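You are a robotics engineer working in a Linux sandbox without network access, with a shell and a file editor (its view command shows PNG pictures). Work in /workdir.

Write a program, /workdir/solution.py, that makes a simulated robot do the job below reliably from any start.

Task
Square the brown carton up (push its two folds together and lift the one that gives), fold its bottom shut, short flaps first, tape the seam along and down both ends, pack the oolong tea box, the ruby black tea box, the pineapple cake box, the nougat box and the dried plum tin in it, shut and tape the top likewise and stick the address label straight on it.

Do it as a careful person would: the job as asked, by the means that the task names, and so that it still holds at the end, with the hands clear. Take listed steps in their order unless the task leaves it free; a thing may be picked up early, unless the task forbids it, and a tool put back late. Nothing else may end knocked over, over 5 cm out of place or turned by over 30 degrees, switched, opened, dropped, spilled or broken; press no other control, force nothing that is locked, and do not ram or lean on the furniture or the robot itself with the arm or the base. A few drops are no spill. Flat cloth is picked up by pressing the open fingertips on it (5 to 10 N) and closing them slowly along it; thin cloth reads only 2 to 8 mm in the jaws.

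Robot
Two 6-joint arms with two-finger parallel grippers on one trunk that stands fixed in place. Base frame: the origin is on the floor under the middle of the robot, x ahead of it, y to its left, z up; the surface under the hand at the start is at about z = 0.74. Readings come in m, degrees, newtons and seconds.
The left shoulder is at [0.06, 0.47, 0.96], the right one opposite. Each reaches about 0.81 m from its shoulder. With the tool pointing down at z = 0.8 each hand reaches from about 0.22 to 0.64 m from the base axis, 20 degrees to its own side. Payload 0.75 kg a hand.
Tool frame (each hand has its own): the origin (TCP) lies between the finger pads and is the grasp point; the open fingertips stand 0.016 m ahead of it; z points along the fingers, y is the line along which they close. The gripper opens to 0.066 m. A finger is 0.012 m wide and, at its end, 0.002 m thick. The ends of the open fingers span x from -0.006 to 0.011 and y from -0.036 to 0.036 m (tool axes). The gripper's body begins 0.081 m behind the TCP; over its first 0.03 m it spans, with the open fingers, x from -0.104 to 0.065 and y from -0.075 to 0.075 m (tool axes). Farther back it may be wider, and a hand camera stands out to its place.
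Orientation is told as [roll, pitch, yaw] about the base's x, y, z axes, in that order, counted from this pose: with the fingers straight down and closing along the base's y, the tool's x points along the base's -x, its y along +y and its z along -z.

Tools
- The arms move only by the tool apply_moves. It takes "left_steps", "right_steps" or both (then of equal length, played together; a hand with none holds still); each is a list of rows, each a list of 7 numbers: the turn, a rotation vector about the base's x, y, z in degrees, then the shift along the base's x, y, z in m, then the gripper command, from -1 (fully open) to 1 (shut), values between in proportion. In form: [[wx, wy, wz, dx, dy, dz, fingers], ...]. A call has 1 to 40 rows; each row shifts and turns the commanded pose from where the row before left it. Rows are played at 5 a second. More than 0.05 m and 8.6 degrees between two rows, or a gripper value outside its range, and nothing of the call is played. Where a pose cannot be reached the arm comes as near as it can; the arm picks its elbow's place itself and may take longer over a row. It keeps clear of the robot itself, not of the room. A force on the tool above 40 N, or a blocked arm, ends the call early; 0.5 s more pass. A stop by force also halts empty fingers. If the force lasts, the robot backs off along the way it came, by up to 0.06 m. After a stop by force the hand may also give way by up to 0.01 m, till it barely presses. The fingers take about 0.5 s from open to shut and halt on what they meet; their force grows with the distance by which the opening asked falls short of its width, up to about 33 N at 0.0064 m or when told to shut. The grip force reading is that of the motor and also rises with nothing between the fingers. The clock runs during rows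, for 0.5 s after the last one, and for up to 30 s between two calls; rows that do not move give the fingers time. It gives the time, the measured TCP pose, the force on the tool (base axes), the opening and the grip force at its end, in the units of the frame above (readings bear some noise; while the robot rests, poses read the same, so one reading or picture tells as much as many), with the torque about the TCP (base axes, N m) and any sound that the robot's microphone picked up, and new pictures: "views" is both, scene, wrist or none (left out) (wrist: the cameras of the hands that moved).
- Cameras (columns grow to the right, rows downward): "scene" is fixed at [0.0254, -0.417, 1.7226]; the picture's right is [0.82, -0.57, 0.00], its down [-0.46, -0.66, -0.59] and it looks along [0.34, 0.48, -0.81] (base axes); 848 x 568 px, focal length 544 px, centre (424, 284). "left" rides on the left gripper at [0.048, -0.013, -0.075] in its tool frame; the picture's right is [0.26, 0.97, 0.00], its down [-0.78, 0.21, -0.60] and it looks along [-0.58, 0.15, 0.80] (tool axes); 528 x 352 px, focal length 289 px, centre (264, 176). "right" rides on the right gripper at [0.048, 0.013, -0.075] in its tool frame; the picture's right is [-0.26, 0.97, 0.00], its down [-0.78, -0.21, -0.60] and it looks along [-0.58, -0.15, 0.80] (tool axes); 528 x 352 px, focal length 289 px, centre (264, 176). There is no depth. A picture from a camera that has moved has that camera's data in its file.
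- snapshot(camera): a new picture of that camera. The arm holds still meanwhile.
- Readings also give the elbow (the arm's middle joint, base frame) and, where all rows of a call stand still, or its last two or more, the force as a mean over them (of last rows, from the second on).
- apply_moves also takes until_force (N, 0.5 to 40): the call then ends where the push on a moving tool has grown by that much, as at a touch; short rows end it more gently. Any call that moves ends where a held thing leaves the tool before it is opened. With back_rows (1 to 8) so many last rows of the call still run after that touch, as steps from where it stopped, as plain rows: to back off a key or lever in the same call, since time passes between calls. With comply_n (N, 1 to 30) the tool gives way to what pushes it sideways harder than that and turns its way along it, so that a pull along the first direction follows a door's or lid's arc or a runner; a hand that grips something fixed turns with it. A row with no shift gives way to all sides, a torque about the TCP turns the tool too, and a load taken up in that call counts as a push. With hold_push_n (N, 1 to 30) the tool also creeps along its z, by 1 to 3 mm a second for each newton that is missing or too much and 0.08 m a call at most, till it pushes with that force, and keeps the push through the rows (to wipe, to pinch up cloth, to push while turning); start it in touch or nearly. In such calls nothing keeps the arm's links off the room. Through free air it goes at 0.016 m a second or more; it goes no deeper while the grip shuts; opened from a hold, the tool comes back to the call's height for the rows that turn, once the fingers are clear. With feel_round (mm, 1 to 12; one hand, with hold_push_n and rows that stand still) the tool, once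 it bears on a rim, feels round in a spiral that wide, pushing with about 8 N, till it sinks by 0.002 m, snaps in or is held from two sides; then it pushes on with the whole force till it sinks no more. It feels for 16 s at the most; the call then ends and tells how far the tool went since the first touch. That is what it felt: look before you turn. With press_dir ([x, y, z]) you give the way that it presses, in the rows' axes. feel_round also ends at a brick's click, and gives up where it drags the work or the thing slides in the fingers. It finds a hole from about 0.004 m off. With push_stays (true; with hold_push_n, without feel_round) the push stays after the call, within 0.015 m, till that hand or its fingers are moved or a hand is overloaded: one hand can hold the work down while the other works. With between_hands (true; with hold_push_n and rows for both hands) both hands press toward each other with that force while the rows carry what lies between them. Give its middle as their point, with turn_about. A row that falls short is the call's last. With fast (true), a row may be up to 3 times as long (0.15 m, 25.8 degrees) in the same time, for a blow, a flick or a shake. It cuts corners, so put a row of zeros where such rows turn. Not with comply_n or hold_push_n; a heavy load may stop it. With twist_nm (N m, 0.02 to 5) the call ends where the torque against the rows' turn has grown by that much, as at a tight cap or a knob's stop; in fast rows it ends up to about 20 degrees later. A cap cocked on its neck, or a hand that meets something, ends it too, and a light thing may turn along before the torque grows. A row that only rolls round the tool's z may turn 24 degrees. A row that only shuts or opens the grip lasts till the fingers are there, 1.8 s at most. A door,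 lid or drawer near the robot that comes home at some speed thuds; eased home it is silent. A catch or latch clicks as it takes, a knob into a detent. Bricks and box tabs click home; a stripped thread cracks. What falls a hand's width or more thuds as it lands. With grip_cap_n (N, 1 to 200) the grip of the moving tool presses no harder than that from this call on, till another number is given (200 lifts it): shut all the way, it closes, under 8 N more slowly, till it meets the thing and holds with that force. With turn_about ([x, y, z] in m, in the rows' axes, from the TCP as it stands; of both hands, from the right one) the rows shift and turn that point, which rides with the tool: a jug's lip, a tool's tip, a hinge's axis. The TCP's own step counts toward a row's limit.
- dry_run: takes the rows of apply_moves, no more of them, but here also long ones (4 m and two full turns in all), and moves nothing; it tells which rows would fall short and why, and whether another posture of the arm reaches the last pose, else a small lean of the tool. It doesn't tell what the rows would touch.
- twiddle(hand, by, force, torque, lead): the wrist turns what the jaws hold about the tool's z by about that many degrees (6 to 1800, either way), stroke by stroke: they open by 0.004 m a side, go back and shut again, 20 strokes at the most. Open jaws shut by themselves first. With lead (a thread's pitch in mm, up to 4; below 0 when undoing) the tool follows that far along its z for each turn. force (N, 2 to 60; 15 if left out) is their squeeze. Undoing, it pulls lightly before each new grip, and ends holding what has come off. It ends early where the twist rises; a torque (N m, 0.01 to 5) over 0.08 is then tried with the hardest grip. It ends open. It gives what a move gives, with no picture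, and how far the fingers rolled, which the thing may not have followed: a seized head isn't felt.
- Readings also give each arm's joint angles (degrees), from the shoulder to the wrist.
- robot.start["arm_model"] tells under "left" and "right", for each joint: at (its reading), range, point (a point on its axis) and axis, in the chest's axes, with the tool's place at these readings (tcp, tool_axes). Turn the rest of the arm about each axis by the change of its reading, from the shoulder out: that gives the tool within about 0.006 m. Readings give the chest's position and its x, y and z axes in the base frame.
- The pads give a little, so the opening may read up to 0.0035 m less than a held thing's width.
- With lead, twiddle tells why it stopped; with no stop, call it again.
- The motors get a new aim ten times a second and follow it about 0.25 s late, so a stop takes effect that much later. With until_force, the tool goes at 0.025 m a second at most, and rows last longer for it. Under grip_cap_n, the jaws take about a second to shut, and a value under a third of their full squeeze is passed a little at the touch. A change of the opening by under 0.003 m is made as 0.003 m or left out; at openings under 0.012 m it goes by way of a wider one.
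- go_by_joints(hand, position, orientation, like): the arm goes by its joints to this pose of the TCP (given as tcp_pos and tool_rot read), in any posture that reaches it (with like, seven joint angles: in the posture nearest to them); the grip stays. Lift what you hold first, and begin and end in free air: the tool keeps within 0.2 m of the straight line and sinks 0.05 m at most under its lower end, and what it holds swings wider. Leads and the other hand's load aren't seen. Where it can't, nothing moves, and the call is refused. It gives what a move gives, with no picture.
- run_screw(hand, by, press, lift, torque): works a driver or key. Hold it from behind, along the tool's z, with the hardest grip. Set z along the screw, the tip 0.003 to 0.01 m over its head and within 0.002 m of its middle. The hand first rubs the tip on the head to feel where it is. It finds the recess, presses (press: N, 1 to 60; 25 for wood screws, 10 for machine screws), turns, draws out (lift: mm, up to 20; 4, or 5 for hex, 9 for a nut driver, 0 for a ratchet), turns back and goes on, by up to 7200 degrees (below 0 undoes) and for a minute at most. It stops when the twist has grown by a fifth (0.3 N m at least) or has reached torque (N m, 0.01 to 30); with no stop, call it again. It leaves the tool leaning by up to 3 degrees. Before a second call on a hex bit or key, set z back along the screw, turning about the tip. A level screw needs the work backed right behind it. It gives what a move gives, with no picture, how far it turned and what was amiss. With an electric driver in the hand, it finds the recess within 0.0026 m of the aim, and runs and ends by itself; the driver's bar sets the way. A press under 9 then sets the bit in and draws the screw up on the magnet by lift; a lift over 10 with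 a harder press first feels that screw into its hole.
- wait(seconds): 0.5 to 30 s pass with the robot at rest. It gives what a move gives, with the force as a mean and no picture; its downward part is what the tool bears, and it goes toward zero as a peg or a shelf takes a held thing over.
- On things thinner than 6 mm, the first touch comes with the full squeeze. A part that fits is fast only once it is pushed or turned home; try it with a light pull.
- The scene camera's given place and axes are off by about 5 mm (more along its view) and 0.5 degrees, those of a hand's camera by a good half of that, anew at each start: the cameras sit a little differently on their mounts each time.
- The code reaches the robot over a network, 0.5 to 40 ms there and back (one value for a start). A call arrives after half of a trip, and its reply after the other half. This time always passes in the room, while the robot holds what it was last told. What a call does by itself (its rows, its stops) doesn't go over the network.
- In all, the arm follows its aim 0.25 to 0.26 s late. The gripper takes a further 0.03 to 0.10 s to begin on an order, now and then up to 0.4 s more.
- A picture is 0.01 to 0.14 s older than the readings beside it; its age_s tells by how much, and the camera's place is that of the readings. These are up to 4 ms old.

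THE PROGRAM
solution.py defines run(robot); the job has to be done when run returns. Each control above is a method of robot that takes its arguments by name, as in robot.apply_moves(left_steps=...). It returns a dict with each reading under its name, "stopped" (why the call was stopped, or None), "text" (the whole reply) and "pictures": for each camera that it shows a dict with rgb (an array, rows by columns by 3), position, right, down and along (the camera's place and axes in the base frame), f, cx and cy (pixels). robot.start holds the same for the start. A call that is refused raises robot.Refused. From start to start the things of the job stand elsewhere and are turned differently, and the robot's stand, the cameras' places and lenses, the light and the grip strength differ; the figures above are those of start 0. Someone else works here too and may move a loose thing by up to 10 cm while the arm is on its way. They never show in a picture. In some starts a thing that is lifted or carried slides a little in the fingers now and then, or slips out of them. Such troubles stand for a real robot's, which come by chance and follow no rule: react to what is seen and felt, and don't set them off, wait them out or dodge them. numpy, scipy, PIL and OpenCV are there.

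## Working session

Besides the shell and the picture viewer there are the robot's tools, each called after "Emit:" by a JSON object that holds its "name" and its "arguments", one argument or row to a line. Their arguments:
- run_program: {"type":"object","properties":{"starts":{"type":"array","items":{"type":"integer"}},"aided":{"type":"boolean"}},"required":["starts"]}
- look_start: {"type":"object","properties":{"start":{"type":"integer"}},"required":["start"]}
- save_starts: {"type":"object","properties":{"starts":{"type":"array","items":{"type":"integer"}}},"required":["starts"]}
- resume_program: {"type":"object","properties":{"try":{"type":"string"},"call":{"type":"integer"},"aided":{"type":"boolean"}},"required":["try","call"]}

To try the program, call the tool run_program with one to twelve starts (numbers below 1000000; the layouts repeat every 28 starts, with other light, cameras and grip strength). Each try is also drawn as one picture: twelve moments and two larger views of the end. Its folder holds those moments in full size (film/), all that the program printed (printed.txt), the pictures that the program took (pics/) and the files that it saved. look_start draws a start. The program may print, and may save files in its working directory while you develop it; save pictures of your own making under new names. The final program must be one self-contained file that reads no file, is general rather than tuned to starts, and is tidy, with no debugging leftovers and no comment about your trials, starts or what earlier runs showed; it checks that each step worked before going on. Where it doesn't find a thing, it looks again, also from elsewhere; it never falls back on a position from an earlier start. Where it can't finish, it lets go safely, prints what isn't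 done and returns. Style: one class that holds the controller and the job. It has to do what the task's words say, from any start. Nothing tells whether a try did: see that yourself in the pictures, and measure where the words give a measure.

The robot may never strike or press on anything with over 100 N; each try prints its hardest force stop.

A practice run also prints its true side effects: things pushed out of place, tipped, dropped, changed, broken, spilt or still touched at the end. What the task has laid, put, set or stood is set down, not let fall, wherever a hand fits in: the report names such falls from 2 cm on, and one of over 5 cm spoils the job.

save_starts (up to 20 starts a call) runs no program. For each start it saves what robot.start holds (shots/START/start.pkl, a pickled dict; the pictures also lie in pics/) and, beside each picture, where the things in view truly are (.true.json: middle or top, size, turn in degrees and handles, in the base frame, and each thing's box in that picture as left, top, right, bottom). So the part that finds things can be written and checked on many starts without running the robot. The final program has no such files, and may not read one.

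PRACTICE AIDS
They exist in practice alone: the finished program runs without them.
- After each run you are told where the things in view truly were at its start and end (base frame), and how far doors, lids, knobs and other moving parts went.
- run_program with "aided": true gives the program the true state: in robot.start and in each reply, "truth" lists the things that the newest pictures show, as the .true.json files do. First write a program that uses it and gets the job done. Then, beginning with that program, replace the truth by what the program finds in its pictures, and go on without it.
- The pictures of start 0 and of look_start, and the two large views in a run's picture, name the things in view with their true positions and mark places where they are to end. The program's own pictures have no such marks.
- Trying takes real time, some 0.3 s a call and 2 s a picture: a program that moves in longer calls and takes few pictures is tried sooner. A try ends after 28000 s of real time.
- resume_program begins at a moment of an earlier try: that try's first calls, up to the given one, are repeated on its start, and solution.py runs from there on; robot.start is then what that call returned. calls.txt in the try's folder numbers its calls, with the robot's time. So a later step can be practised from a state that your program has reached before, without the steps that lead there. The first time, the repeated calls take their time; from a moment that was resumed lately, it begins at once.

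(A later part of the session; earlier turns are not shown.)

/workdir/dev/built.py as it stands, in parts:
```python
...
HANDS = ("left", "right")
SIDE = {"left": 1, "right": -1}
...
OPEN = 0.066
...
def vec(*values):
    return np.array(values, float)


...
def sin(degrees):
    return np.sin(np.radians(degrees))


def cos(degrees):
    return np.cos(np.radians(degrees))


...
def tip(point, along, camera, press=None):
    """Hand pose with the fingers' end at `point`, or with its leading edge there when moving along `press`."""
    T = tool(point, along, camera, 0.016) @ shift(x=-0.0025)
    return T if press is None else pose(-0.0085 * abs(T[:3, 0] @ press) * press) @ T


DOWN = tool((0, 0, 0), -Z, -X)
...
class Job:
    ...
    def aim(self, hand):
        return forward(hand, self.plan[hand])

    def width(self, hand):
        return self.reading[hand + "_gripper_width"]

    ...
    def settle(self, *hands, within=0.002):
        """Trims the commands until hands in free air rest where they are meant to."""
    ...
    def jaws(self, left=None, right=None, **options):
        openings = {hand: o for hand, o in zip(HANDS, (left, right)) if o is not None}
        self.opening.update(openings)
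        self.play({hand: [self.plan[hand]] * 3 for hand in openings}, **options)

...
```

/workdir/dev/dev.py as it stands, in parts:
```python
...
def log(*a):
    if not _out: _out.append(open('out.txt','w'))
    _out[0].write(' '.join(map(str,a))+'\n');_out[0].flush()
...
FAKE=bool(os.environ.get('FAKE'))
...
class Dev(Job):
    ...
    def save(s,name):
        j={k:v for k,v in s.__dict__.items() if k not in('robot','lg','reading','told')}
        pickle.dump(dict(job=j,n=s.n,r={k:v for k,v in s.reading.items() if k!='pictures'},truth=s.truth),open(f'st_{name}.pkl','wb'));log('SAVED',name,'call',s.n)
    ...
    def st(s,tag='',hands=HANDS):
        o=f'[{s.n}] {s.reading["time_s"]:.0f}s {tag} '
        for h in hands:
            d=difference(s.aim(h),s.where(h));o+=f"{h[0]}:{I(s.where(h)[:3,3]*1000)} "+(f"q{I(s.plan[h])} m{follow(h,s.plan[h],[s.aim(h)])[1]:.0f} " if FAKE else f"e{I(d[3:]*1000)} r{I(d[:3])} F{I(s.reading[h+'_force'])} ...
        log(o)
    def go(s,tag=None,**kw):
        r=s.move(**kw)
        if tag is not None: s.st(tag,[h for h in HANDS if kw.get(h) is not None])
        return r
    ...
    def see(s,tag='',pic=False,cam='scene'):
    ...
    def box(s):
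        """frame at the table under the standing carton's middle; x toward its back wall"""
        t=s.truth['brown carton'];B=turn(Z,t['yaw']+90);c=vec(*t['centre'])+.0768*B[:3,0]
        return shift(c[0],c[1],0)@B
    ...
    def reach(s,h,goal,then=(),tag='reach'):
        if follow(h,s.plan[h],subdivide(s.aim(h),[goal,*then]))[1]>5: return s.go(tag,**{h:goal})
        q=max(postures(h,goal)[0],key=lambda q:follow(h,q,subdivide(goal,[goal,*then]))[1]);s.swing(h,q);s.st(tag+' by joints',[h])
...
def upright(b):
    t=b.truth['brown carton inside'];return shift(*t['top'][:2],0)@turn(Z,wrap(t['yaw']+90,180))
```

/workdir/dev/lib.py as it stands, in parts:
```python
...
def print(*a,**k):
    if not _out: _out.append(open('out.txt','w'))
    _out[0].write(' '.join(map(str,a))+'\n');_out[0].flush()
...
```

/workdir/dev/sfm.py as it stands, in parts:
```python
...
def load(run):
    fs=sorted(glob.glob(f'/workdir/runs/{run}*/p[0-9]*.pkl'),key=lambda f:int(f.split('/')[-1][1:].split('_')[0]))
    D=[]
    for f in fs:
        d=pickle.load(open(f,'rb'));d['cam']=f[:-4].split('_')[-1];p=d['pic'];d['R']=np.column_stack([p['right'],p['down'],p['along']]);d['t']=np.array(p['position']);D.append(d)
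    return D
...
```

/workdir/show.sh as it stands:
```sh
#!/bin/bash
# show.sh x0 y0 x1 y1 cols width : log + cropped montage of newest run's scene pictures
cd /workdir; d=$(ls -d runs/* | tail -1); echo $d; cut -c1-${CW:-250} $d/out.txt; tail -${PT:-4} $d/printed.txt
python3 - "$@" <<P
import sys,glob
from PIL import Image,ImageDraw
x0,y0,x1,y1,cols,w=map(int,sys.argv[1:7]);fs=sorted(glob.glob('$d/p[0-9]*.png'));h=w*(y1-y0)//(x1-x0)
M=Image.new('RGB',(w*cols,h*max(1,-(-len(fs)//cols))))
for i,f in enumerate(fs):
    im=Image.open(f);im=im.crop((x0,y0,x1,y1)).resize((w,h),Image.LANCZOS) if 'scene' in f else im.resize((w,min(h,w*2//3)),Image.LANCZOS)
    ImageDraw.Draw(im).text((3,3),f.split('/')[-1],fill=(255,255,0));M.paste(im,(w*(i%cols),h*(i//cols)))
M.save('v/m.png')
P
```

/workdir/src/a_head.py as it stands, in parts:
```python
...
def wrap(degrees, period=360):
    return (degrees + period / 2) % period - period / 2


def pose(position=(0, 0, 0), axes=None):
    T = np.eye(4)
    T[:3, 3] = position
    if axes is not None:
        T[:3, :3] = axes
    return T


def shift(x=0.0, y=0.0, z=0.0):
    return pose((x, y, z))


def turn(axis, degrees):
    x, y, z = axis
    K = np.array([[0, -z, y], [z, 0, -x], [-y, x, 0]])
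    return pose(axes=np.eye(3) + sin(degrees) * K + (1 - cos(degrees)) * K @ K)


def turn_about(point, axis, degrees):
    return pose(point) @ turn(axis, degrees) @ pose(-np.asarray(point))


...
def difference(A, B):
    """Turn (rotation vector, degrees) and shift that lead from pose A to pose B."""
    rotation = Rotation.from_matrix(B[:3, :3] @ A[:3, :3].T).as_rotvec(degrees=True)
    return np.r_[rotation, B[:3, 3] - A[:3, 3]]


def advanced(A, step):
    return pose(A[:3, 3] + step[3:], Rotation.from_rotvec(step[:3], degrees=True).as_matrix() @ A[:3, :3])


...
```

View /workdir/v/m.png

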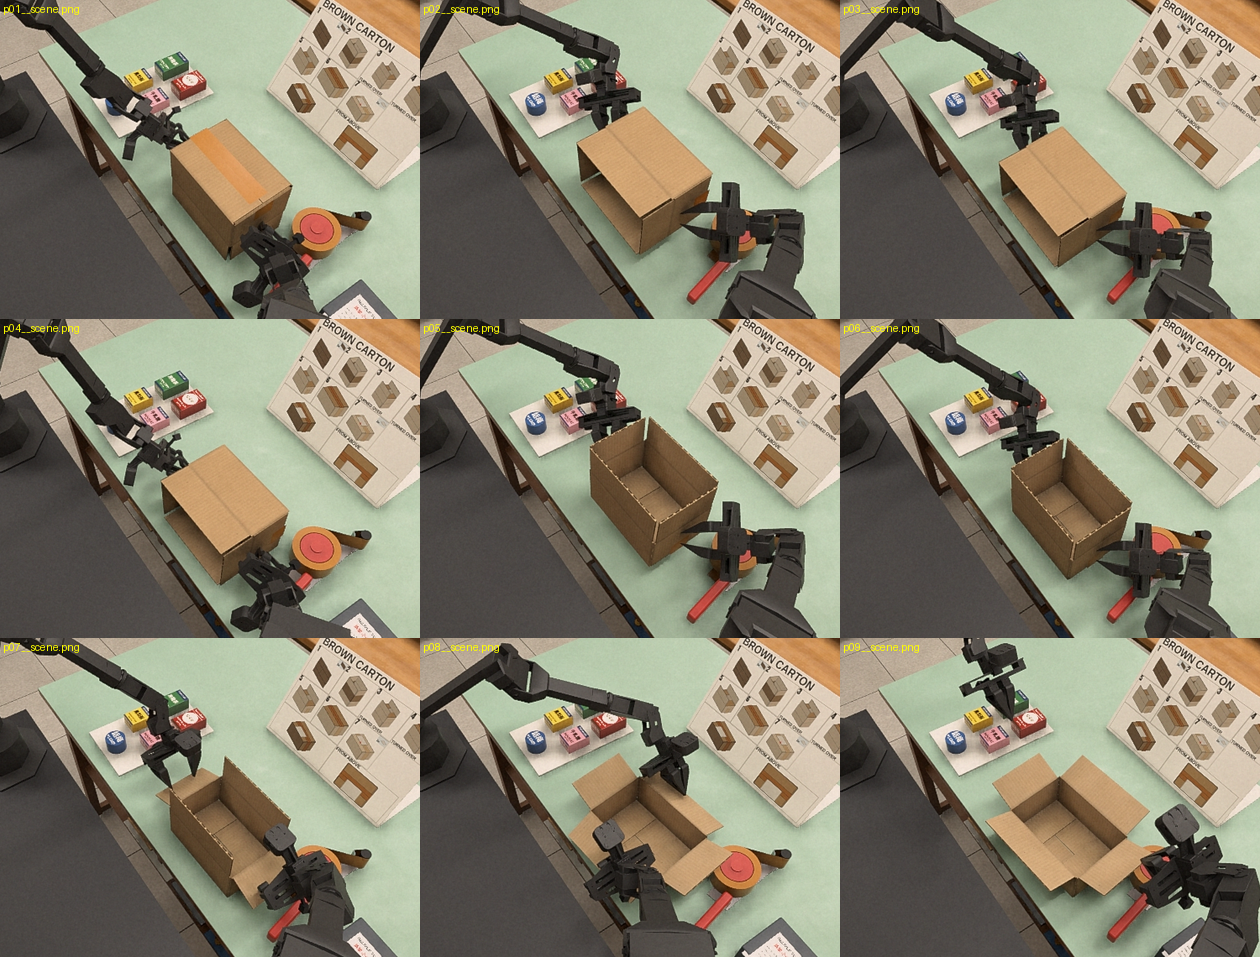

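```bash
cd /workdir && python3 - <<'E'
import json,glob,numpy as np
rows=[]
for s in range(28):
    f=glob.glob(f'shots/{s}/pics/*scene*.true.json')[0];d=json.load(open(f))
    d=d if isinstance(d,list) else d.get('things',d)
    t={x['name']:x for x in d}
    c=t['brown carton']['centre']
    def g(n):
        if n not in t: return '      -        '
        x=t[n];return f"({x['centre'][0]*1000:3.0f},{x['centre'][1]*1000:4.0f},{x['yaw']:4.0f})"
    rows.append((c[1],c[0],f"{s:2d} c({c[0]*1000:.0f},{c[1]*1000:3.0f}) "+' '.join(k[0]+g(k) for k in['white parts board','oolong tea box','ruby black tea box','pineapple cake box','nougat box','dried plum tin','red tape gun','label feeder'])))
for r in sorted(rows): print(r[2])
E
```

```text
Traceback (most recent call last):
  File "<stdin>", line 7, in <module>
KeyError: 'brown carton'
```

```bash
cd /workdir && cat > dev/truth.py <<'E'
import json,glob
def truth(s):
    t={}
    for f in glob.glob(f'/workdir/shots/{s}/pics/*.true.json'):
        d=json.load(open(f));d=d if isinstance(d,list) else d.get('things',d)
        t.update({x['name']:x for x in d})
    return t
E
python3 - <<'E'
import sys;sys.path.insert(0,'/workdir/dev')
from truth import truth
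rows=[]
for s in range(28):
    t=truth(s)
    c=t['brown carton']['centre'] if 'brown carton' in t else (0,0)
    def g(n):
        if n not in t: return '      -       '
        x=t[n];return f"({x['centre'][0]*1000:3.0f},{x['centre'][1]*1000:4.0f},{x['yaw']:4.0f})"
    rows.append((c[1],c[0],f"{s:2d} c({c[0]*1000:.0f},{c[1]*1000:3.0f}) "+' '.join(k[0]+g(k) for k in['white parts board','oolong tea box','ruby black tea box','pineapple cake box','nougat box','dried plum tin','red tape gun','label feeder'])))
for r in sorted(rows): print(r[2])
E
```

```text
27 c(0,  0) w(446, 466, -86) o(541, 519, -86) r(547, 425, -86) p(428, 511, -86) n(434, 418, -86) d(335, 458, -86) r(494,-161,   9) l      -       
 4 c(470,  5) w(472, 258, -77) o(558, 325, -77) r(578, 233, -77) p(447, 300, -77) n(468, 208, -77) d(363, 233, -77) r      -        l      -       
 6 c(470,  5) w      -        o(559, 295,-102) r(539, 203,-102) p(449, 319,-102) n(429, 227,-102) d(344, 293,-102) r      -        l      -       
15 c(420, 55) w(404, 321, -84) o(497, 377, -84) r(506, 284, -84) p(385, 366, -84) n(394, 273, -84) d(293, 310, -84) r      -        l      -       
18 c(420, 55) w(418, 338,-100) o(522, 368,-100) r(507, 275,-100) p(411, 387,-100) n(395, 294,-100) d(307, 357,-100) r      -        l      -       
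25 c(420, 55) w(396, 297, -91) o(495, 342, -91) r(493, 248, -91) p(382, 344, -91) n(380, 250, -91) d(284, 298, -91) r      -        l      -       
 1 c(423,102) w(411, 385,-102) o(517, 412,-102) r(498, 320,-102) p(406, 434,-102) n(387, 342,-102) d(302, 408,-102) r      -        l      -       
 3 c(473,102) w(463, 346, -96) o(566, 381, -96) r(555, 288, -96) p(454, 394, -96) n(443, 301, -96) d(352, 358, -96) r      -        l      -       
11 c(420,105) w(415, 374, -99) o(519, 404, -99) r(504, 312, -99) p(408, 422, -99) n(393, 330, -99) d(305, 392, -99) r      -        l      -       
17 c(420,105) w(424, 349, -85) o(517, 405, -85) r(526, 311, -85) p(404, 394, -85) n(413, 301, -85) d(312, 338, -85) r      -        l      -       
 5 c(470,105) w(468, 338, -86) o(563, 392, -86) r(569, 298, -86) p(450, 384, -86) n(457, 290, -86) d(357, 331, -86) r      -        l      -       
 7 c(470,105) w(437, 344, -92) o(536, 388, -92) r(533, 294, -92) p(423, 392, -92) n(420, 298, -92) d(325, 348, -92) r      -        l      -       
10 c(470,105) w(472, 366, -93) o(572, 408, -93) r(567, 314, -93) p(459, 414, -93) n(455, 320, -93) d(360, 371, -93) r      -        l      -       
19 c(470,105) w(481, 378,-109) o(589, 390,-109) r(558, 301,-109) p(482, 427,-109) n(451, 338,-109) d(375, 414,-109) r      -        l      -       
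 8 c(420,155) w      -        o(516, 434, -99) r(502, 341, -99) p(404, 451, -99) n(390, 358, -99) d(301, 419, -99) r      -        l      -       
13 c(420,155) w      -        o(520, 432, -98) r(507, 339, -98) p(408, 447, -98) n(395, 354, -98) d(305, 413, -98) r(420,-210,  10) l      -       
20 c(420,155) w(414, 383, -91) o(513, 428, -91) r(511, 334, -91) p(400, 430, -91) n(398, 336, -91) d(302, 385, -91) r(420,-210,  10) l(463,-376, -85)
24 c(420,155) w(431, 437, -89) o(528, 486, -89) r(530, 392, -89) p(415, 483, -89) n(417, 389, -89) d(319, 434, -89) r      -        l      -       
 0 c(470,155) w(455, 409, -92) o(555, 452, -92) r(551, 358, -92) p(442, 456, -92) n(438, 362, -92) d(343, 413, -92) r(492,-218,   3) l(445,-388, -91)
 2 c(470,155) w(451, 433, -91) o(550, 479, -91) r(548, 385, -91) p(437, 481, -91) n(435, 387, -91) d(339, 435, -91) r      -        l      -       
22 c(470,155) w      -        o(557, 474, -94) r(551, 380, -94) p(444, 482, -94) n(438, 388, -94) d(344, 441, -94) r(492,-197,   2) l      -       
 9 c(520,155) w      -        o(586, 482, -75) r(610, 392, -75) p(477, 454, -75) n(501, 363, -75) d(395, 384, -75) r      -        l      -       
12 c(520,155) w(506, 398, -93) o(606, 439, -93) r(601, 346, -93) p(493, 446, -93) n(488, 352, -93) d(394, 404, -93) r(510,-213,   7) l      -       
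21 c(520,155) w(489, 404, -90) o(586, 452, -90) r(587, 358, -90) p(473, 451, -90) n(474, 357, -90) d(377, 404, -90) r(506,-223,   2) l      -       
14 c(475,169) w(458, 409, -85) o(552, 464, -85) r(559, 370, -85) p(439, 455, -85) n(447, 361, -85) d(346, 400, -85) r(489,-231,   4) l      -       
16 c(420,205) w      -        o(534, 521, -93) r(530, 427, -93) p(421, 527, -93) n(417, 433, -93) d(322, 484, -93) r(423,-159,   2) l      -       
23 c(420,205) w(399, 470, -94) o(499, 510, -94) r(493, 417, -94) p(386, 517, -94) n(381, 424, -94) d(287, 476, -94) r(410,-152,   6) l      -       
26 c(470,205) w      -        o(585, 496, -91) r(583, 402, -91) p(472, 498, -91) n(470, 404, -91) d(374, 453, -91) r(497,-153,   3) l      -       
```

```bash
cd /workdir && cat > solution.py <<'E'
import sys; sys.path.insert(0,'/workdir/dev')
from dev import *
GOODS=[('oolong tea box',.038,.043,-.050),('ruby black tea box',.038,.043,.050),('pineapple cake box',.034,-.042,-.069),('nougat box',.034,-.042,.005),('dried plum tin',.038,-.040,.074)]
def run(robot):
    b=Dev(robot,'047_start0/st_splayed');b.see()
    b.go('away',right=shift(0,-.12,.03)@b.aim('right'))
    for name,h,x,y in GOODS:
        B=upright(b);t=b.truth[name];c=vec(*t['centre']);A=pose(c)@turn(Z,wrap(t['yaw']+90,180))
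        lean=17*min(1,abs(y)/.05+.4);side=1 if y>.02 else -1
        held=pose((0,0,h/2-.006))@turn(Y,-lean)@DOWN
        pick=A@held
        tilt=-17*np.sign(x)
        def at(x,y,z,k=1): return B@shift(x,y,.7475+z)@turn_about((-.026*np.sign(x),0,0),Y,tilt*k)@shift(z=h/2)@turn(Z,90*side)@held
        route=[shift(z=.16)@pick,at(0,y*.5,.15),at(x*.5,y*.7,.05),at(x,y,.02),at(x,y,-.001)]
        b.opening['left']=OPEN
        b.reach('left',shift(z=.12)@pick,[pick]+route)
        b.go('over',left=shift(z=.035)@pick);b.settle('left')
        b.go('down',left=pick,speed=.06)
        b.jaws(left=0,grip_cap_n=9);b.st('grip',['left']);log(b.reading['left_grasp_force'])
        b.go('up',left=route[0]);b.see()
        b.go('carry',left=route[1],spin=35);b.see()
        b.go('in',left=route[2:],speed=.06);b.see(pic=True)
        b.jaws(left=b.width('left')+.009);b.see()
        b.go('out',left=[at(x,y,.03)@shift(z=-.0),at(x*.5,y*.7,.06),at(0,y*.5,.13)],speed=.08);b.see()
    b.go('away',left=shift(0,.2,.1)@b.aim('left'));b.see(pic=True);b.save('packed')
E
python3 dev/fake.py 047_start0 365 2>&1 | cut -c1-150
```

```text
Traceback (most recent call last):
  File "/workdir/dev/fake.py", line 38, in <module>
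    try: solution.run(Fake(r,truth))
         ~~~~~~~~~~~~^^^^^^^^^^^^^^^
  File "/workdir/solution.py", line 21, in run
    b.go('carry',left=route[1],spin=35);b.see()
    ~~~~^^^^^^^^^^^^^^^^^^^^^^^^^^^^^^^
  File "/workdir/dev/dev.py", line 37, in go
    r=s.move(**kw)
  File "/workdir/dev/built.py", line 238, in move
    raise Trouble(f"the {hand} hand cannot reach")
built.Trouble: the left hand cannot reach
[367] 570s away r:(399,-350,1045) q(-4,-1,106,-135,-82,75) m23 
[368] 570s reach by joints l:(560,453,906) q(-2,21,94,0,48,0) m49 
[369] 570s over l:(556,453,815) q(-2,30,98,0,35,0) m40 
[373] 570s down l:(554,450,778) q(-2,34,99,0,30,0) m36 
[374] 570s grip l:(554,450,778) q(-2,34,99,0,30,0) m36 
25.6
[375] 570s up l:(558,451,962) q(-2,19,90,0,54,0) m51 
[377] 570s carry l:(395,-40,934) q(-59,38,60,8,58,26) m32 
[379] 570s in l:(443,-56,786) q(-56,59,50,8,48,28) m11 
[383] 570s out l:(395,-37,934) q(-59,39,63,8,55,26) m31 
[385] 570s reach by joints l:(554,358,920) q(-14,23,91,5,49,-15) m47 
[386] 570s over l:(552,360,816) q(-14,31,96,6,37,-17) m39 
[390] 570s down l:(549,356,778) q(-14,35,96,7,32,-18) m35 
[391] 570s grip l:(549,356,778) q(-14,35,96,7,32,-18) m35 
25.6
[392] 570s up l:(553,353,962) q(-14,20,87,4,56,-14) m50 
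```

```bash
cd /workdir && sed -i 's/at(0,y\*.5,.15),at(x\*.5,y\*.7,.05)/at(0,yh,.15),at(x*.5,yh,.05)/; s/at(x\*.5,y\*.7,.06),at(0,y\*.5,.13)/at(x*.5,yh,.06),at(0,yh,.12)/; s/        tilt=-17/        yh=np.clip(y,-.035,.052);tilt=-17/' solution.py && python3 dev/fake.py 047_start0 365 2>&1 | cut -c1-150 | grep -v -e grip -e over -e 25.6
```

```text
Traceback (most recent call last):
  File "/workdir/dev/fake.py", line 38, in <module>
    try: solution.run(Fake(r,truth))
         ~~~~~~~~~~~~^^^^^^^^^^^^^^^
  File "/workdir/solution.py", line 21, in run
    b.go('carry',left=route[1],spin=35);b.see()
    ~~~~^^^^^^^^^^^^^^^^^^^^^^^^^^^^^^^
  File "/workdir/dev/dev.py", line 37, in go
    r=s.move(**kw)
  File "/workdir/dev/built.py", line 238, in move
    raise Trouble(f"the {hand} hand cannot reach")
built.Trouble: the left hand cannot reach
[367] 570s away r:(399,-350,1045) q(-4,-1,106,-135,-82,75) m23 
[368] 570s reach by joints l:(560,453,906) q(-2,21,94,0,48,0) m49 
[373] 570s down l:(554,450,778) q(-2,34,99,0,30,0) m36 
[375] 570s up l:(558,451,962) q(-2,19,90,0,54,0) m51 
[377] 570s carry l:(396,-50,935) q(-59,41,56,8,60,26) m29 
[379] 570s in l:(443,-56,786) q(-56,59,50,8,48,28) m11 
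[383] 570s out l:(398,-51,932) q(-59,42,60,9,56,25) m28 
[385] 570s reach l:(554,358,903) q(-14,23,91,5,49,-15) m47 
[390] 570s down l:(549,356,778) q(-14,35,96,7,32,-18) m35 
[392] 570s up l:(553,353,962) q(-14,20,87,4,56,-14) m50 
[394] 570s carry l:(387,36,933) q(-60,50,40,22,99,-156) m10 
[396] 570s in l:(434,45,786) q(-57,64,40,23,84,-158) m6 
[400] 570s out l:(388,34,927) q(-60,50,45,22,94,-158) m17 
[402] 570s reach by joints l:(444,457,906) q(-2,3,121,0,38,0) m57 
[404] 570s down l:(441,458,775) q(-2,21,127,0,15,0) m49 
[406] 570s up l:(447,456,952) q(-2,-1,117,0,46,0) m61 
```

```bash
cd /workdir && cat > dev/steps.py <<'E'
from dev import *
L=.1135
def turnover(b,goal):
    W=.02;b.opening.update(left=W,right=W)
    def grab(h,C,a,gap):
        s=SIDE[h]
        T=turn(Z,42*s)@tip((0,0,0),(0,-s,0),Z)
        T=pose(-T[:3,1]*(W/2+.002)*np.sign(T[1,1]*-s))@T
        return C@turn(Y,50+a)@shift(y=s*(L+gap))@T
    B=b.box();pen=.010
    for z0,z1,B1 in((.848,.8185,B),(.8185,.8105,goal)):
        C=B@shift(z=z0);D=B1@shift(z=z1-.002);d=difference(B,B1)
        P={h:[grab(h,C,0,-pen)]+[grab(h,advanced(B,d*a/90)@shift(z=.895),a,-pen) for a in range(0,91,10)]+[grab(h,D,90,-pen)] for h in HANDS}
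        if z0>.84:
            for h in HANDS: b.reach(h,shift(z=.08)@grab(h,C,0,.04),[grab(h,C,0,.025)]+P[h])
        b.go(**{h:grab(h,C,0,.02) for h in HANDS});b.settle(*HANDS)
        b.go('squeeze',**{h:P[h][0] for h in HANDS},speed=.03)
        b.go('turn',**{h:P[h][1:] for h in HANDS},speed=.06,spin=25);b.see()
        b.go(**{h:[grab(h,D,90,.02)] for h in HANDS},speed=.05)
        if z0>.84: b.go(**{h:[grab(h,B@shift(z=.85),a,.025) for a in range(90,-1,-15)] for h in HANDS})
    b.go('up',**{h:[shift(z=.16)@grab(h,D,90,.04)] for h in HANDS});b.see()
def splay(b,B):
    Hh=.845
    b.opening.update(left=OPEN,right=OPEN)
    short=lambda h,d,z:B@tip((0,SIDE[h]*(.11-d),Hh+z),(0,-SIDE[h]*cos(62),-sin(62)),-Z)
    for h in HANDS: b.reach(h,short(h,.035,.13),[short(h,-.052,-.025)])
    path=((.03,.058),(-.02,.05),(-.045,.025),(-.052,-.012))
    b.go('short',**{h:[short(h,d,z) for d,z in path] for h in HANDS},speed=.06,dwell=8);b.see()
    b.go('up',**{h:[short(h,-.055,.04),short(h,-.055,.11)] for h in HANDS});b.see()
    lng=lambda h,d,z:B@tip((SIDE[h]*(.075-d),SIDE[h]*.005,Hh+z),(0,-SIDE[h]*cos(45),-sin(45)),-Z)
    b.opening.update(left=0,right=0)
    b.go('over',**{h:lng(h,.03,.11) for h in HANDS})
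    b.go('long',**{h:[lng(h,d,z) for d,z in path] for h in HANDS},speed=.06,dwell=8);b.see()
    b.go('up',**{h:[lng(h,-.055,.04),lng(h,-.055,.11),shift(0,SIDE[h]*.2,0)@lng(h,0.075,.15)] for h in HANDS});b.see()
GOODS=[('oolong tea box',.038,.043,-.050),('ruby black tea box',.038,.043,.050),('pineapple cake box',.034,-.042,-.069),('nougat box',.034,-.042,.005),('dried plum tin',.038,-.040,.074)]
def pack(b,B0):
    for name,h,x,y in GOODS:
        B=B0 if FAKE else upright(b);t=b.truth[name];c=vec(*t['centre']);A=pose(c)@turn(Z,wrap(t['yaw']+90,180))
        lean=17*min(1,abs(y)/.05+.4);side=1 if y>.02 else -1
        held=pose((0,0,h/2-.006))@turn(Y,-lean)@DOWN
        pick=A@held
        yh=np.clip(y,-.035,.052);tilt=-17*np.sign(x)
        def at(x1,y,z): return B@shift(x1,y,.7475+z)@turn_about((-.026*np.sign(x),0,0),Y,tilt)@shift(z=h/2)@turn(Z,90*side)@held
        route=[shift(z=.16)@pick,at(0,yh,.15),at(x*.5,yh,.05),at(x,y,.02),at(x,y,-.001)]
        b.opening['left']=OPEN
        b.reach('left',shift(z=.12)@pick,[pick]+route)
        b.go(left=shift(z=.035)@pick);b.settle('left')
        b.go('down',left=pick,speed=.06)
        b.jaws(left=0,grip_cap_n=9);b.st('grip',['left']);log(b.reading['left_grasp_force'])
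        b.go(left=route[0]);b.see()
        b.go('carry',left=route[1],spin=35);b.see()
        b.go('in',left=route[2:],speed=.06);b.see(pic=True)
        b.jaws(left=b.width('left')+.009);b.see()
        b.go('out',left=[at(x,y,.03),at(x*.5,yh,.06),at(0,yh,.12)],speed=.08);b.see()
    b.go('away',left=shift(0,.2,.03)@b.aim('left'));b.see(pic=True)
E
cat > solution.py <<'E'
import sys; sys.path.insert(0,'/workdir/dev')
from steps import *
def run(robot):
    b=Dev(robot,'043_start0/st_gunhome');b.see()
    G=shift(.35,.04,0);turnover(b,G);b.save('turned')
    splay(b,G if FAKE else upright(b));b.save('splayed')
    pack(b,G);b.save('packed')
E
python3 dev/fake.py 043_start0 309 2>&1 | cut -c1-150 | grep -v -e grip -e over -e 25.6
```

```text
[311] 491s reach by joints l:(395,155,934) q(-34,6,132,57,-25,98) m46 
[312] 491s reach by joints r:(401,-187,947) q(27,5,134,-68,-31,-93) m44 
[317] 491s squeeze l:(392,106,849) q(-42,24,127,29,-32,122) m46 r:(396,-138,849) q(36,22,130,-39,-35,-118) m48 
[318] 491s turn l:(399,107,823) q(-26,49,85,114,-78,-15) m21 r:(403,-139,823) q(23,48,86,-117,-81,13) m22 
[326] 491s squeeze l:(392,106,819) q(-42,29,126,26,-36,126) m41 r:(396,-138,819) q(36,28,129,-35,-39,-123) m42 
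[328] 491s turn l:(355,163,813) q(-22,43,102,115,-77,-4) m27 r:(355,-83,814) q(31,47,92,-110,-73,12) m23 
[331] 491s up l:(352,215,985) q(-15,19,104,121,-91,-20) m14 r:(352,-135,988) q(26,24,97,-116,-84,27) m21 
SAVED turned call 332
[333] 491s reach l:(352,119,993) q(-41,7,99,155,-57,-121) m20 
[334] 491s reach r:(352,-38,995) q(49,18,84,-159,-58,131) m16 
[335] 491s short l:(350,211,846) q(-30,13,123,138,-37,-88) m37 r:(351,-130,846) q(41,20,112,-142,-36,102) m33 
[337] 491s up l:(354,212,984) q(-30,-1,113,151,-57,-106) m24 r:(354,-131,988) q(40,7,103,-154,-54,118) m21 
[340] 491s long l:(484,55,852) q(-33,42,80,124,-45,-87) m28 r:(222,22,843) q(65,26,111,-94,-17,76) m44 
[342] 491s up l:(348,258,1013) q(-14,-7,120,130,-64,-83) m41 r:(353,-176,1022) q(28,-2,114,-130,-55,93) m45 
SAVED splayed call 343
[344] 491s reach by joints l:(560,453,906) q(-2,21,94,0,48,0) m49 
[349] 491s down l:(554,450,778) q(-2,34,99,0,30,0) m36 
25.5
[353] 491s carry l:(338,1,941) q(-61,24,83,8,50,27) m46 
[355] 491s in l:(384,-8,785) q(-58,44,80,9,33,29) m26 
[359] 491s out l:(340,0,932) q(-61,26,86,8,45,27) m44 
[361] 491s reach l:(554,358,903) q(-14,23,91,5,49,-15) m47 
[366] 491s down l:(549,356,778) q(-14,35,96,7,32,-18) m35 
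25.5
[370] 491s carry l:(337,87,939) q(-63,30,74,23,85,-159) m16 
[376] 491s out l:(338,85,928) q(-63,32,77,23,80,-161) m14 
[378] 491s reach l:(445,456,897) q(-2,3,121,0,38,0) m57 
[383] 491s down l:(438,454,771) q(-2,21,127,0,15,0) m49 
25.5
[387] 491s carry l:(356,1,935) q(-49,41,55,-24,82,42) m29 
[389] 491s in l:(313,-30,779) q(-55,52,65,-27,61,46) m18 
[393] 491s out l:(361,4,904) q(-49,42,59,-24,78,44) m28 
[395] 491s reach l:(439,363,904) q(-17,9,112,3,51,-17) m61 
[400] 491s down l:(434,361,770) q(-17,24,117,4,30,-19) m46 
25.5
[404] 491s carry l:(356,41,934) q(-48,39,58,-18,88,42) m31 
[406] 491s in l:(312,44,778) q(-51,45,78,-21,63,48) m25 
[410] 491s out l:(362,43,925) q(-48,40,62,-18,84,44) m30 
[412] 491s reach l:(343,414,901) q(-14,-14,139,6,38,-16) m39 
[417] 491s down l:(339,413,776) q(-14,10,146,26,8,-37) m32 
25.5
[421] 491s carry l:(357,89,940) q(-51,48,41,-2,114,-139) m12 
[423] 491s in l:(316,113,784) q(-53,48,73,-3,84,-139) m22 
[427] 491s out l:(362,93,910) q(-51,49,46,-2,109,-138) m17 
[429] 491s away l:(360,294,946) q(-34,18,94,5,92,-122) m34 
SAVED packed call 430
```

Emit:
{"name": "resume_program", "arguments": {
  "try": "043_start0",
  "call": 309,
  "aided": true
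}}

```text
start 0: the program ran to its end; ended at 673 s after 107 calls; force stops 0; side effects: parcel cake was dropped, not set down; pineapple cake box was let fall 8 cm into its place; picture: runs/048_start0/film.png
truly, at the start (base frame, m): brown carton middle [0.47, 0.155, 0.742], turned -90.0 degrees; oolong tea box middle [0.555, 0.452, 0.766], turned -92.0 degrees; brown carton inside top [0.425, 0.155, 0.818], turned -90.0 degrees; ruby black tea box middle [0.551, 0.358, 0.766], turned -92.0 degrees; pineapple cake box middle [0.442, 0.456, 0.764], turned -92.0 degrees; nougat box middle [0.438, 0.362, 0.764], turned -92.0 degrees; dried plum tin middle [0.343, 0.413, 0.766], turned -92.0 degrees; address label middle [0.419, -0.387, 0.815], turned -91.0 degrees; label feeder middle [0.445, -0.388, 0.777], turned -91.0 degrees; white parts board middle [0.455, 0.409, 0.743], turned -92.0 degrees; brown carton left bottom flap middle [0.385, 0.19, 0.748], turned to 0.0 degrees (shut 90.0, open 0.0); brown carton front bottom flap middle [0.381, 0.155, 0.742], turned to 0.0 degrees (shut 90.0, open 0.0); brown carton left wall middle [0.47, 0.19, 0.748], turned to 2.0 degrees (shut 90.0, open 0.0); red tape gun middle [0.492, -0.218, 0.769], turned 3.0 degrees; brown carton left top flap middle [0.555, 0.19, 0.748], turned to 0.0 degrees (shut 90.0, open 0.0); brown carton front top flap middle [0.559, 0.155, 0.742], turned to 0.0 degrees (shut 90.0, open 0.0)
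truly, at the end (base frame, m): brown carton middle [0.419, 0.063, 0.792], turned -99.0 degrees; oolong tea box middle [0.373, 0.017, 0.766], turned 172.0 degrees; brown carton inside top [0.343, 0.075, 0.748], turned -99.0 degrees; ruby black tea box middle [0.4, 0.13, 0.766], turned -6.0 degrees; pineapple cake box middle [0.431, 0.469, 0.764], turned -85.0 degrees; nougat box middle [0.304, 0.078, 0.762], turned 169.0 degrees; dried plum tin middle [0.32, 0.161, 0.766], turned -6.0 degrees; address label middle [0.419, -0.387, 0.815], turned -91.0 degrees; brown carton left top flap middle [0.365, 0.216, 0.861], turned to -55.5 degrees (shut 90.0, open 0.0); brown carton left wall middle [0.361, 0.185, 0.792], turned to 89.9 degrees (shut 90.0, open 0.0); brown carton right top flap middle [0.321, -0.066, 0.862], turned to -53.8 degrees (shut 90.0, open 0.0); white parts board middle [0.455, 0.409, 0.743], turned -92.0 degrees; brown carton left bottom flap middle [0.355, 0.148, 0.746], turned to 89.8 degrees (shut 90.0, open 0.0); brown carton right wall middle [0.326, -0.036, 0.792], turned to 89.9 degrees (shut 90.0, open 0.0); brown carton back top flap middle [0.236, 0.092, 0.864], turned to -56.6 degrees (shut 90.0, open 0.0); brown carton front top flap middle [0.451, 0.058, 0.864], turned to -56.3 degrees (shut 90.0, open 0.0)
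truly, parts that move: brown carton left bottom flap turns from 90 (shut) to 0 (open) degrees: 0 at the start, 0 to 90 on the way, 89.8 at the end; brown carton front bottom flap turns from 90 (shut) to 0 (open) degrees: 0 at the start, 0 to 90.3 on the way, 90.1 at the end; brown carton left wall turns from 90 (shut) to 0 (open) degrees: 2 at the start, 2 to 90 on the way, 89.9 at the end; brown carton left top flap turns from 90 (shut) to 0 (open) degrees: 0 at the start, -103.7 to 0 on the way, -55.5 at the end; brown carton front top flap turns from 90 (shut) to 0 (open) degrees: 0 at the start, -105.4 to 0 on the way, -56.3 at the end; brown carton right wall turns from 90 (shut) to 0 (open) degrees: 89.9 at the start, 89.9 to 90 on the way, 89.9 at the end; brown carton right top flap turns from 90 (shut) to 0 (open) degrees: -0.3 at the start, -101.1 to -0.3 on the way, -53.8 at the end; brown carton right bottom flap turns from 90 (shut) to 0 (open) degrees: 90 at the start, 89.8 to 90 on the way, 89.8 at the end
```

```bash
cd /workdir && ./show.sh 200 100 600 400 3 420
```

```text
runs/048_start0
       carton(319,-17,866,-89,90) fbf=90 lbf=90 rbf=90 
[311] 494s reach by joints l:(390,158,928) e(1,0,0) r(0,0,0) F(-3,2,1) w0 
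[312] 497s reach by joints r:(397,-189,929) e(1,1,1) r(0,0,0) F(0,0,-2) w66 
[314] 500s squeeze l:(396,115,848) e(6,8,0) r(0,0,2) F(-5,16,7) w19 r:(403,-149,846) e(8,-10,-1) r(0,0,-2) F(-3,-15,5) w20 
[315] 508s turn l:(398,115,821) e(5,7,2) r(0,0,1) F(-7,12,6) w19 r:(402,-150,818) e(4,-11,-1) r(0,0,-1) F(-6,-12,6) w20 
       carton(418,-13,895,-89,180) Kbf=90 
[321] 517s squeeze l:(397,116,815) e(7,8,-3) r(0,1,2) F(-5,16,8) w19 r:(401,-149,818) e(6,-9,-1) r(0,0,-2) F(-4,-14,6) w20 
[323] 527s turn l:(353,171,809) e(3,7,-3) r(0,0,0) F(-4,14,6) w19 r:(358,-93,812) e(8,-10,0) r(-1,0,0) F(-6,-18,7) w19 
       carton(432,42,792,-90,90) 
[326] 530s up l:(350,211,970) e(0,-2,-2) r(0,0,0) F(-1,0,-3) w20 r:(348,-136,972) e(-2,-2,1) r(0,0,0) F(-1,0,-3) w21 
SAVED turned call 327
[328] 533s reach l:(356,120,988) e(1,-2,-3) r(0,0,0) F(-4,3,0) w66 
[329] 536s reach r:(353,-38,990) e(-2,1,-1) r(0,0,0) F(-4,-4,-1) w66 
[330] 542s short l:(355,206,849) e(0,-3,0) r(-1,0,0) F(0,-2,5) w66 r:(356,-123,851) e(1,2,2) r(1,0,0) F(1,2,6) w66 
       carton(431,45,792,-89,90) ltf=-104 rtf=-101 
[332] 543s up l:(356,212,968) e(1,0,-3) r(0,0,0) F(0,-1,-3) w66 r:(355,-129,971) e(0,-1,1) r(0,0,0) F(0,0,-3) w66 
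       ltf=-56 rtf=-54 
[334] 545s over l:(398,54,964) e(-2,-2,-4) r(0,0,0) F(-4,4,-1) w0 r:(309,26,968) e(-1,-1,-1) r(0,0,0) F(-2,-5,1) w0 
[335] 551s long l:(486,54,852) e(4,-2,6) r(-1,0,1) F(-3,2,6) w0 r:(225,29,848) e(-3,1,2) r(0,0,0) F(0,1,5) w0 
       carton(430,36,792,-94,90) Ktf=-106 ftf=-105 
[337] 555s up l:(356,252,1008) e(1,-4,-1) r(0,0,0) F(4,-2,0) w0 r:(355,-173,1010) e(0,-1,2) r(0,0,0) F(0,0,-4) w0 
       Ktf=-57 ftf=-56 
SAVED splayed call 338
[339] 558s reach by joints l:(556,453,899) e(1,1,0) r(0,0,0) F(-5,-1,-1) w0 
[343] 562s down l:(554,451,778) e(-1,-1,-1) r(0,0,0) F(0,0,2) w66 
[344] 564s grip l:(554,452,777) e(-1,0,-2) r(0,0,0) F(1,0,3) w52 
8.3
       tea(557,458,930,-92,0) 
[347] 571s carry l:(341,7,938) e(1,1,2) r(0,0,0) F(-3,5,-2) w52 
       tea(342,2,927,176,17) 
[349] 574s in l:(385,-10,788) e(3,2,3) r(0,0,0) F(1,-1,1) w52 
       tea(386,-14,777,176,17) 
       tea(388,-14,766,178,0) 
[353] 578s out l:(340,5,908) e(-1,0,3) r(0,0,0) F(1,0,-2) w60 
[355] 582s reach l:(550,354,901) e(-1,-4,2) r(0,0,0) F(-6,2,-1) w66 
[358] 586s down l:(548,358,778) e(-3,0,-1) r(0,0,0) F(2,0,2) w66 
[359] 588s grip l:(548,357,777) e(-3,-1,-2) r(0,0,0) F(0,0,5) w52 
7.4
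       tea(553,361,927,-92,1) 
[362] 593s carry l:(344,91,935) e(-3,0,-1) r(0,0,0) F(-4,6,-2) w51 
       tea(345,103,924,-4,17) 
[364] 597s in l:(390,88,783) e(0,1,-1) r(0,0,0) F(-1,0,4) w52 
       tea(391,103,773,-4,17) 
       tea(392,102,766,-5,0) 
[368] 601s out l:(345,88,906) e(-2,-3,1) r(0,0,0) F(0,1,-3) w60 
[370] 605s reach l:(441,454,893) e(-1,-2,-2) r(0,0,0) F(-4,-1,-1) w66 
[372] 607s down l:(440,456,775) e(-2,0,0) r(0,0,0) F(1,0,1) w66 
[373] 609s grip l:(440,455,774) e(-2,-1,-1) r(0,0,0) F(1,0,4) w51 
6.6
  [374] !! stopped in row 7 (left hand): the held thing left the tool; the commanded pose is now the measured one
       carton(425,52,792,-98,90) tea(378,7,766,174,0) cake(431,469,764,-85,0) tea(392,121,766,-9,0) 
[376] 616s carry l:(362,7,937) e(2,1,5) r(-1,0,1) F(-6,7,-2) w0 
[378] 620s in l:(317,-27,786) e(0,-2,5) r(-1,0,0) F(-1,0,3) w0 
[382] 624s out l:(363,6,907) e(2,1,5) r(-1,0,1) F(-6,6,-1) w8 
[384] 628s reach l:(441,359,901) e(3,-3,6) r(0,-1,0) F(5,-2,-1) w66 
[388] 632s down l:(435,363,775) e(-3,1,0) r(0,0,0) F(1,0,2) w66 
[389] 634s grip l:(435,362,774) e(-3,0,-1) r(0,0,0) F(0,0,5) w51 
6.7
       carton(427,56,792,-98,90) nougat(440,363,926,-93,0) tea(380,10,766,174,0) tea(393,125,766,-9,0) 
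[392] 639s carry l:(359,69,933) e(-1,2,1) r(0,1,0) F(-5,7,-1) w51 
       nougat(354,63,923,172,19) 
[394] 643s in l:(315,73,785) e(-3,0,4) r(-1,2,0) F(0,0,6) w51 
       nougat(309,67,775,171,19) 
       carton(423,59,792,-97,90) nougat(306,70,762,171,3) tea(377,12,766,175,0) 
[398] 648s out l:(360,69,902) e(0,3,0) r(0,1,0) F(-5,6,-1) w60 
       tea(396,127,766,-3,0) 
[400] 652s reach l:(343,414,900) e(0,1,1) r(0,0,0) F(4,-2,1) w66 
[403] 655s down l:(340,411,778) e(-3,-2,-1) r(0,0,-1) F(1,-1,2) w66 
[404] 657s grip l:(340,412,777) e(-3,-1,-2) r(0,0,0) F(3,0,2) w55 
9.0
       tin(350,414,926,-93,0) 
[407] 662s carry l:(364,114,925) e(1,-4,-11) r(2,1,-1) F(-4,3,-1) w55 
       tin(360,129,913,-7,19) 
[409] 666s in l:(327,145,786) e(1,0,1) r(2,0,0) F(-4,1,18) w54 
       carton(419,62,792,-99,90) tin(322,160,774,-7,18) nougat(303,78,762,169,3) tea(372,17,766,172,0) tea(396,131,766,-6,0) 
       tin(320,160,766,-6,0) nougat(305,78,762,169,3) tea(374,17,766,172,0) tea(400,130,766,-6,0) 
[413] 670s out l:(366,118,897) e(3,0,-9) r(2,0,-1) F(-6,7,-1) w64 
[415] 673s away l:(367,315,930) e(4,-3,-5) r(2,1,-1) F(4,-3,0) w64 
SAVED packed call 416
```

View /workdir/v/m.png

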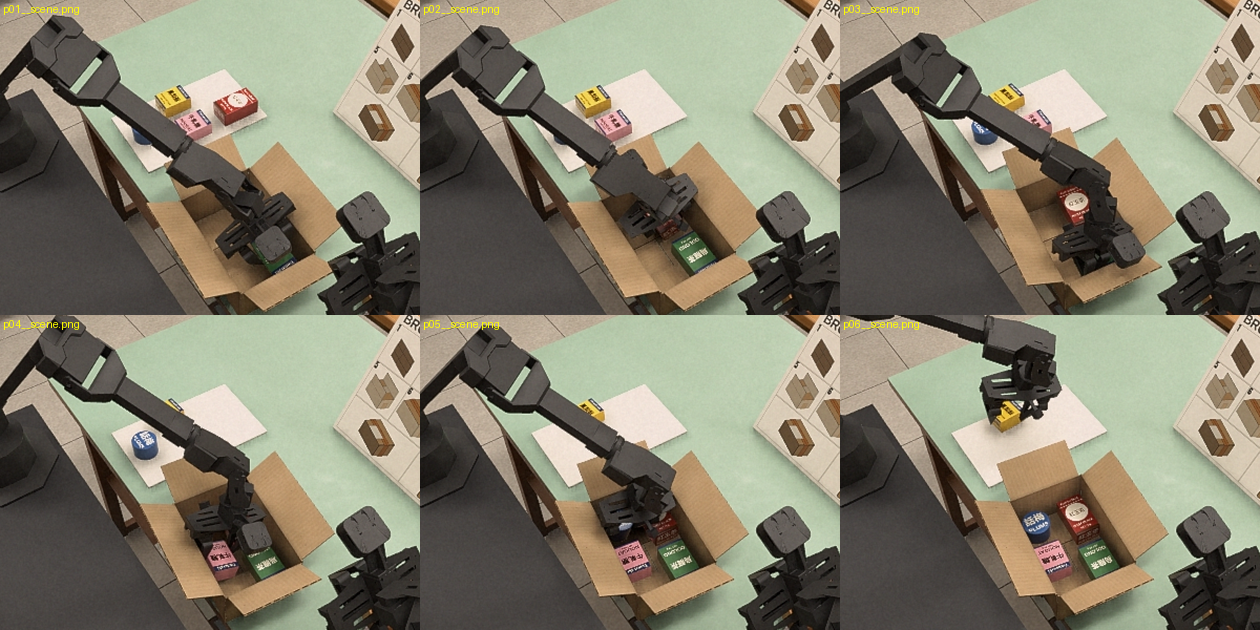

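```bash
cd /workdir && grep -A18 -e '^--- 373 ' -e '^--- 374 ' runs/048_start0/log.txt | grep -v -e right_ -e chest | cut -c1-250; sed -n '372,376p' runs/048_start0/calls.txt | cut -c1-200; cat runs/048_start0/printed.txt | tail
```

```text
--- 373 apply_moves {'grip_cap_n': 9}
time_s: 609.4
left_tcp_pos: [0.4331, 0.4606, 0.7699]
left_tool_rot: [0.0, -14.8, -0.7]
left_force: [0.7, -0.5, 3.9]
left_mean force: [0.61, 0.24, 2.44]
left_wrist_torque: [-0.03, -0.02, -0.01]
left_gripper_width: 0.0511
left_grasp_force: 6.6
left_joint angles: [1.5, 21.2, 0.0, 126.9, -0.7, 17.1, 1.4]
left_elbow: [0.2239, 0.4659, 1.218]
--
--- 374 apply_moves {}
time_s: 611.7
left_tcp_pos: [0.4348, 0.4603, 0.9307]
left_tool_rot: [-0.2, -14.8, -0.9]
left_force: [-0.2, -0.4, -4.1]
left_wrist_torque: [-0.03, 0.02, -0.03]
left_gripper_width: 0.0339
left_grasp_force: 0.1
left_joint angles: [1.4, -0.5, 0.0, 117.6, 0.2, 48.1, 0.3]
left_elbow: [0.1169, 0.4688, 1.2611]
left joints allow a turn about the tool's z of: [170.0, -170.0]
372 607.3 s apply_moves
373 609.4 s apply_moves
374 611.7 s apply_moves
375 611.7 s snapshot
376 616.2 s apply_moves
```

```bash
cd /workdir && python3 - <<'E'
s=open('dev/steps.py').read()
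s=s.replace("def pack(b,B0):","def pack(b,B0,caps):").replace("for name,h,x,y in GOODS:","for (name,h,x,y),cap in zip(GOODS,caps):").replace("grip_cap_n=9","grip_cap_n=cap")
s=s.replace("b.reach('left',shift(z=.12)@pick,[pick]+route)","b.reach('left',shift(z=.15)@pick,[pick]+route);b.see()")
s=s.replace("at(0,yh,.12)]","at(0,yh,.15)]").replace("b.see(pic=True)\n        b.jaws(left=b.w","b.see()\n        b.jaws(left=b.w")
open('dev/steps.py','w').write(s)
E
cat > solution.py <<'E'
import sys; sys.path.insert(0,'/workdir/dev')
from steps import *
def run(robot):
    b=Dev(robot,'048_start0/st_splayed');b.see()
    pack(b,shift(.35,.04,0),(31,23,13,18,31));b.save('packed')
E
python3 dev/fake.py 048_start0 338 2>&1 | tail -1
```

```text
SAVED packed call 431
```

Emit:
{"name": "resume_program", "arguments": {
  "try": "048_start0",
  "call": 338,
  "aided": true
}}

```text
start 0: the program ran to its end; ended at 672 s after 81 calls; force stops 0; side effects: none; picture: runs/049_start0/film.png
truly, at the start (base frame, m): brown carton middle [0.47, 0.155, 0.742], turned -90.0 degrees; oolong tea box middle [0.555, 0.452, 0.766], turned -92.0 degrees; brown carton inside top [0.425, 0.155, 0.818], turned -90.0 degrees; ruby black tea box middle [0.551, 0.358, 0.766], turned -92.0 degrees; pineapple cake box middle [0.442, 0.456, 0.764], turned -92.0 degrees; nougat box middle [0.438, 0.362, 0.764], turned -92.0 degrees; dried plum tin middle [0.343, 0.413, 0.766], turned -92.0 degrees; address label middle [0.419, -0.387, 0.815], turned -91.0 degrees; label feeder middle [0.445, -0.388, 0.777], turned -91.0 degrees; white parts board middle [0.455, 0.409, 0.743], turned -92.0 degrees; brown carton left bottom flap middle [0.385, 0.19, 0.748], turned to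 0.0 degrees (shut 90.0, open 0.0); brown carton front bottom flap middle [0.381, 0.155, 0.742], turned to 0.0 degrees (shut 90.0, open 0.0); brown carton left wall middle [0.47, 0.19, 0.748], turned to 2.0 degrees (shut 90.0, open 0.0); red tape gun middle [0.492, -0.218, 0.769], turned 3.0 degrees; brown carton left top flap middle [0.555, 0.19, 0.748], turned to 0.0 degrees (shut 90.0, open 0.0); brown carton front top flap middle [0.559, 0.155, 0.742], turned to 0.0 degrees (shut 90.0, open 0.0)
truly, at the end (base frame, m): brown carton middle [0.418, 0.041, 0.792], turned -92.0 degrees; oolong tea box middle [0.386, -0.014, 0.766], turned 178.0 degrees; brown carton inside top [0.341, 0.044, 0.748], turned -92.0 degrees; ruby black tea box middle [0.391, 0.104, 0.766], turned 0.0 degrees; pineapple cake box middle [0.303, -0.029, 0.764], turned -179.0 degrees; nougat box middle [0.303, 0.043, 0.762], turned 177.0 degrees; dried plum tin middle [0.309, 0.127, 0.766], turned -3.0 degrees; address label middle [0.419, -0.387, 0.815], turned -91.0 degrees; brown carton left top flap middle [0.347, 0.187, 0.861], turned to -55.4 degrees (shut 90.0, open 0.0); brown carton right top flap middle [0.335, -0.099, 0.862], turned to -53.8 degrees (shut 90.0, open 0.0); brown carton left wall middle [0.346, 0.155, 0.792], turned to 89.9 degrees (shut 90.0, open 0.0); brown carton right wall middle [0.336, -0.068, 0.792], turned to 89.9 degrees (shut 90.0, open 0.0); white parts board middle [0.455, 0.409, 0.743], turned -92.0 degrees; brown carton front top flap middle [0.45, 0.039, 0.864], turned to -56.3 degrees (shut 90.0, open 0.0); brown carton left bottom flap middle [0.344, 0.117, 0.746], turned to 89.8 degrees (shut 90.0, open 0.0); brown carton back top flap middle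 [0.233, 0.048, 0.864], turned to -56.7 degrees (shut 90.0, open 0.0)
truly, parts that move: brown carton left bottom flap turns from 90 (shut) to 0 (open) degrees: 0 at the start, 0 to 90 on the way, 89.8 at the end; brown carton front bottom flap turns from 90 (shut) to 0 (open) degrees: 0 at the start, 0 to 90.3 on the way, 90.1 at the end; brown carton left wall turns from 90 (shut) to 0 (open) degrees: 2 at the start, 2 to 90 on the way, 89.9 at the end; brown carton left top flap turns from 90 (shut) to 0 (open) degrees: 0 at the start, -55.4 to 0 on the way, -55.4 at the end; brown carton front top flap turns from 90 (shut) to 0 (open) degrees: 0 at the start, -105.4 to 0 on the way, -56.3 at the end; brown carton right wall turns from 90 (shut) to 0 (open) degrees: 89.9 at the start, 89.9 to 90 on the way, 89.9 at the end; brown carton right top flap turns from 90 (shut) to 0 (open) degrees: -0.3 at the start, -101.1 to -0.3 on the way, -53.8 at the end; brown carton right bottom flap turns from 90 (shut) to 0 (open) degrees: 90 at the start, 89.8 to 90 on the way, 89.8 at the end
```

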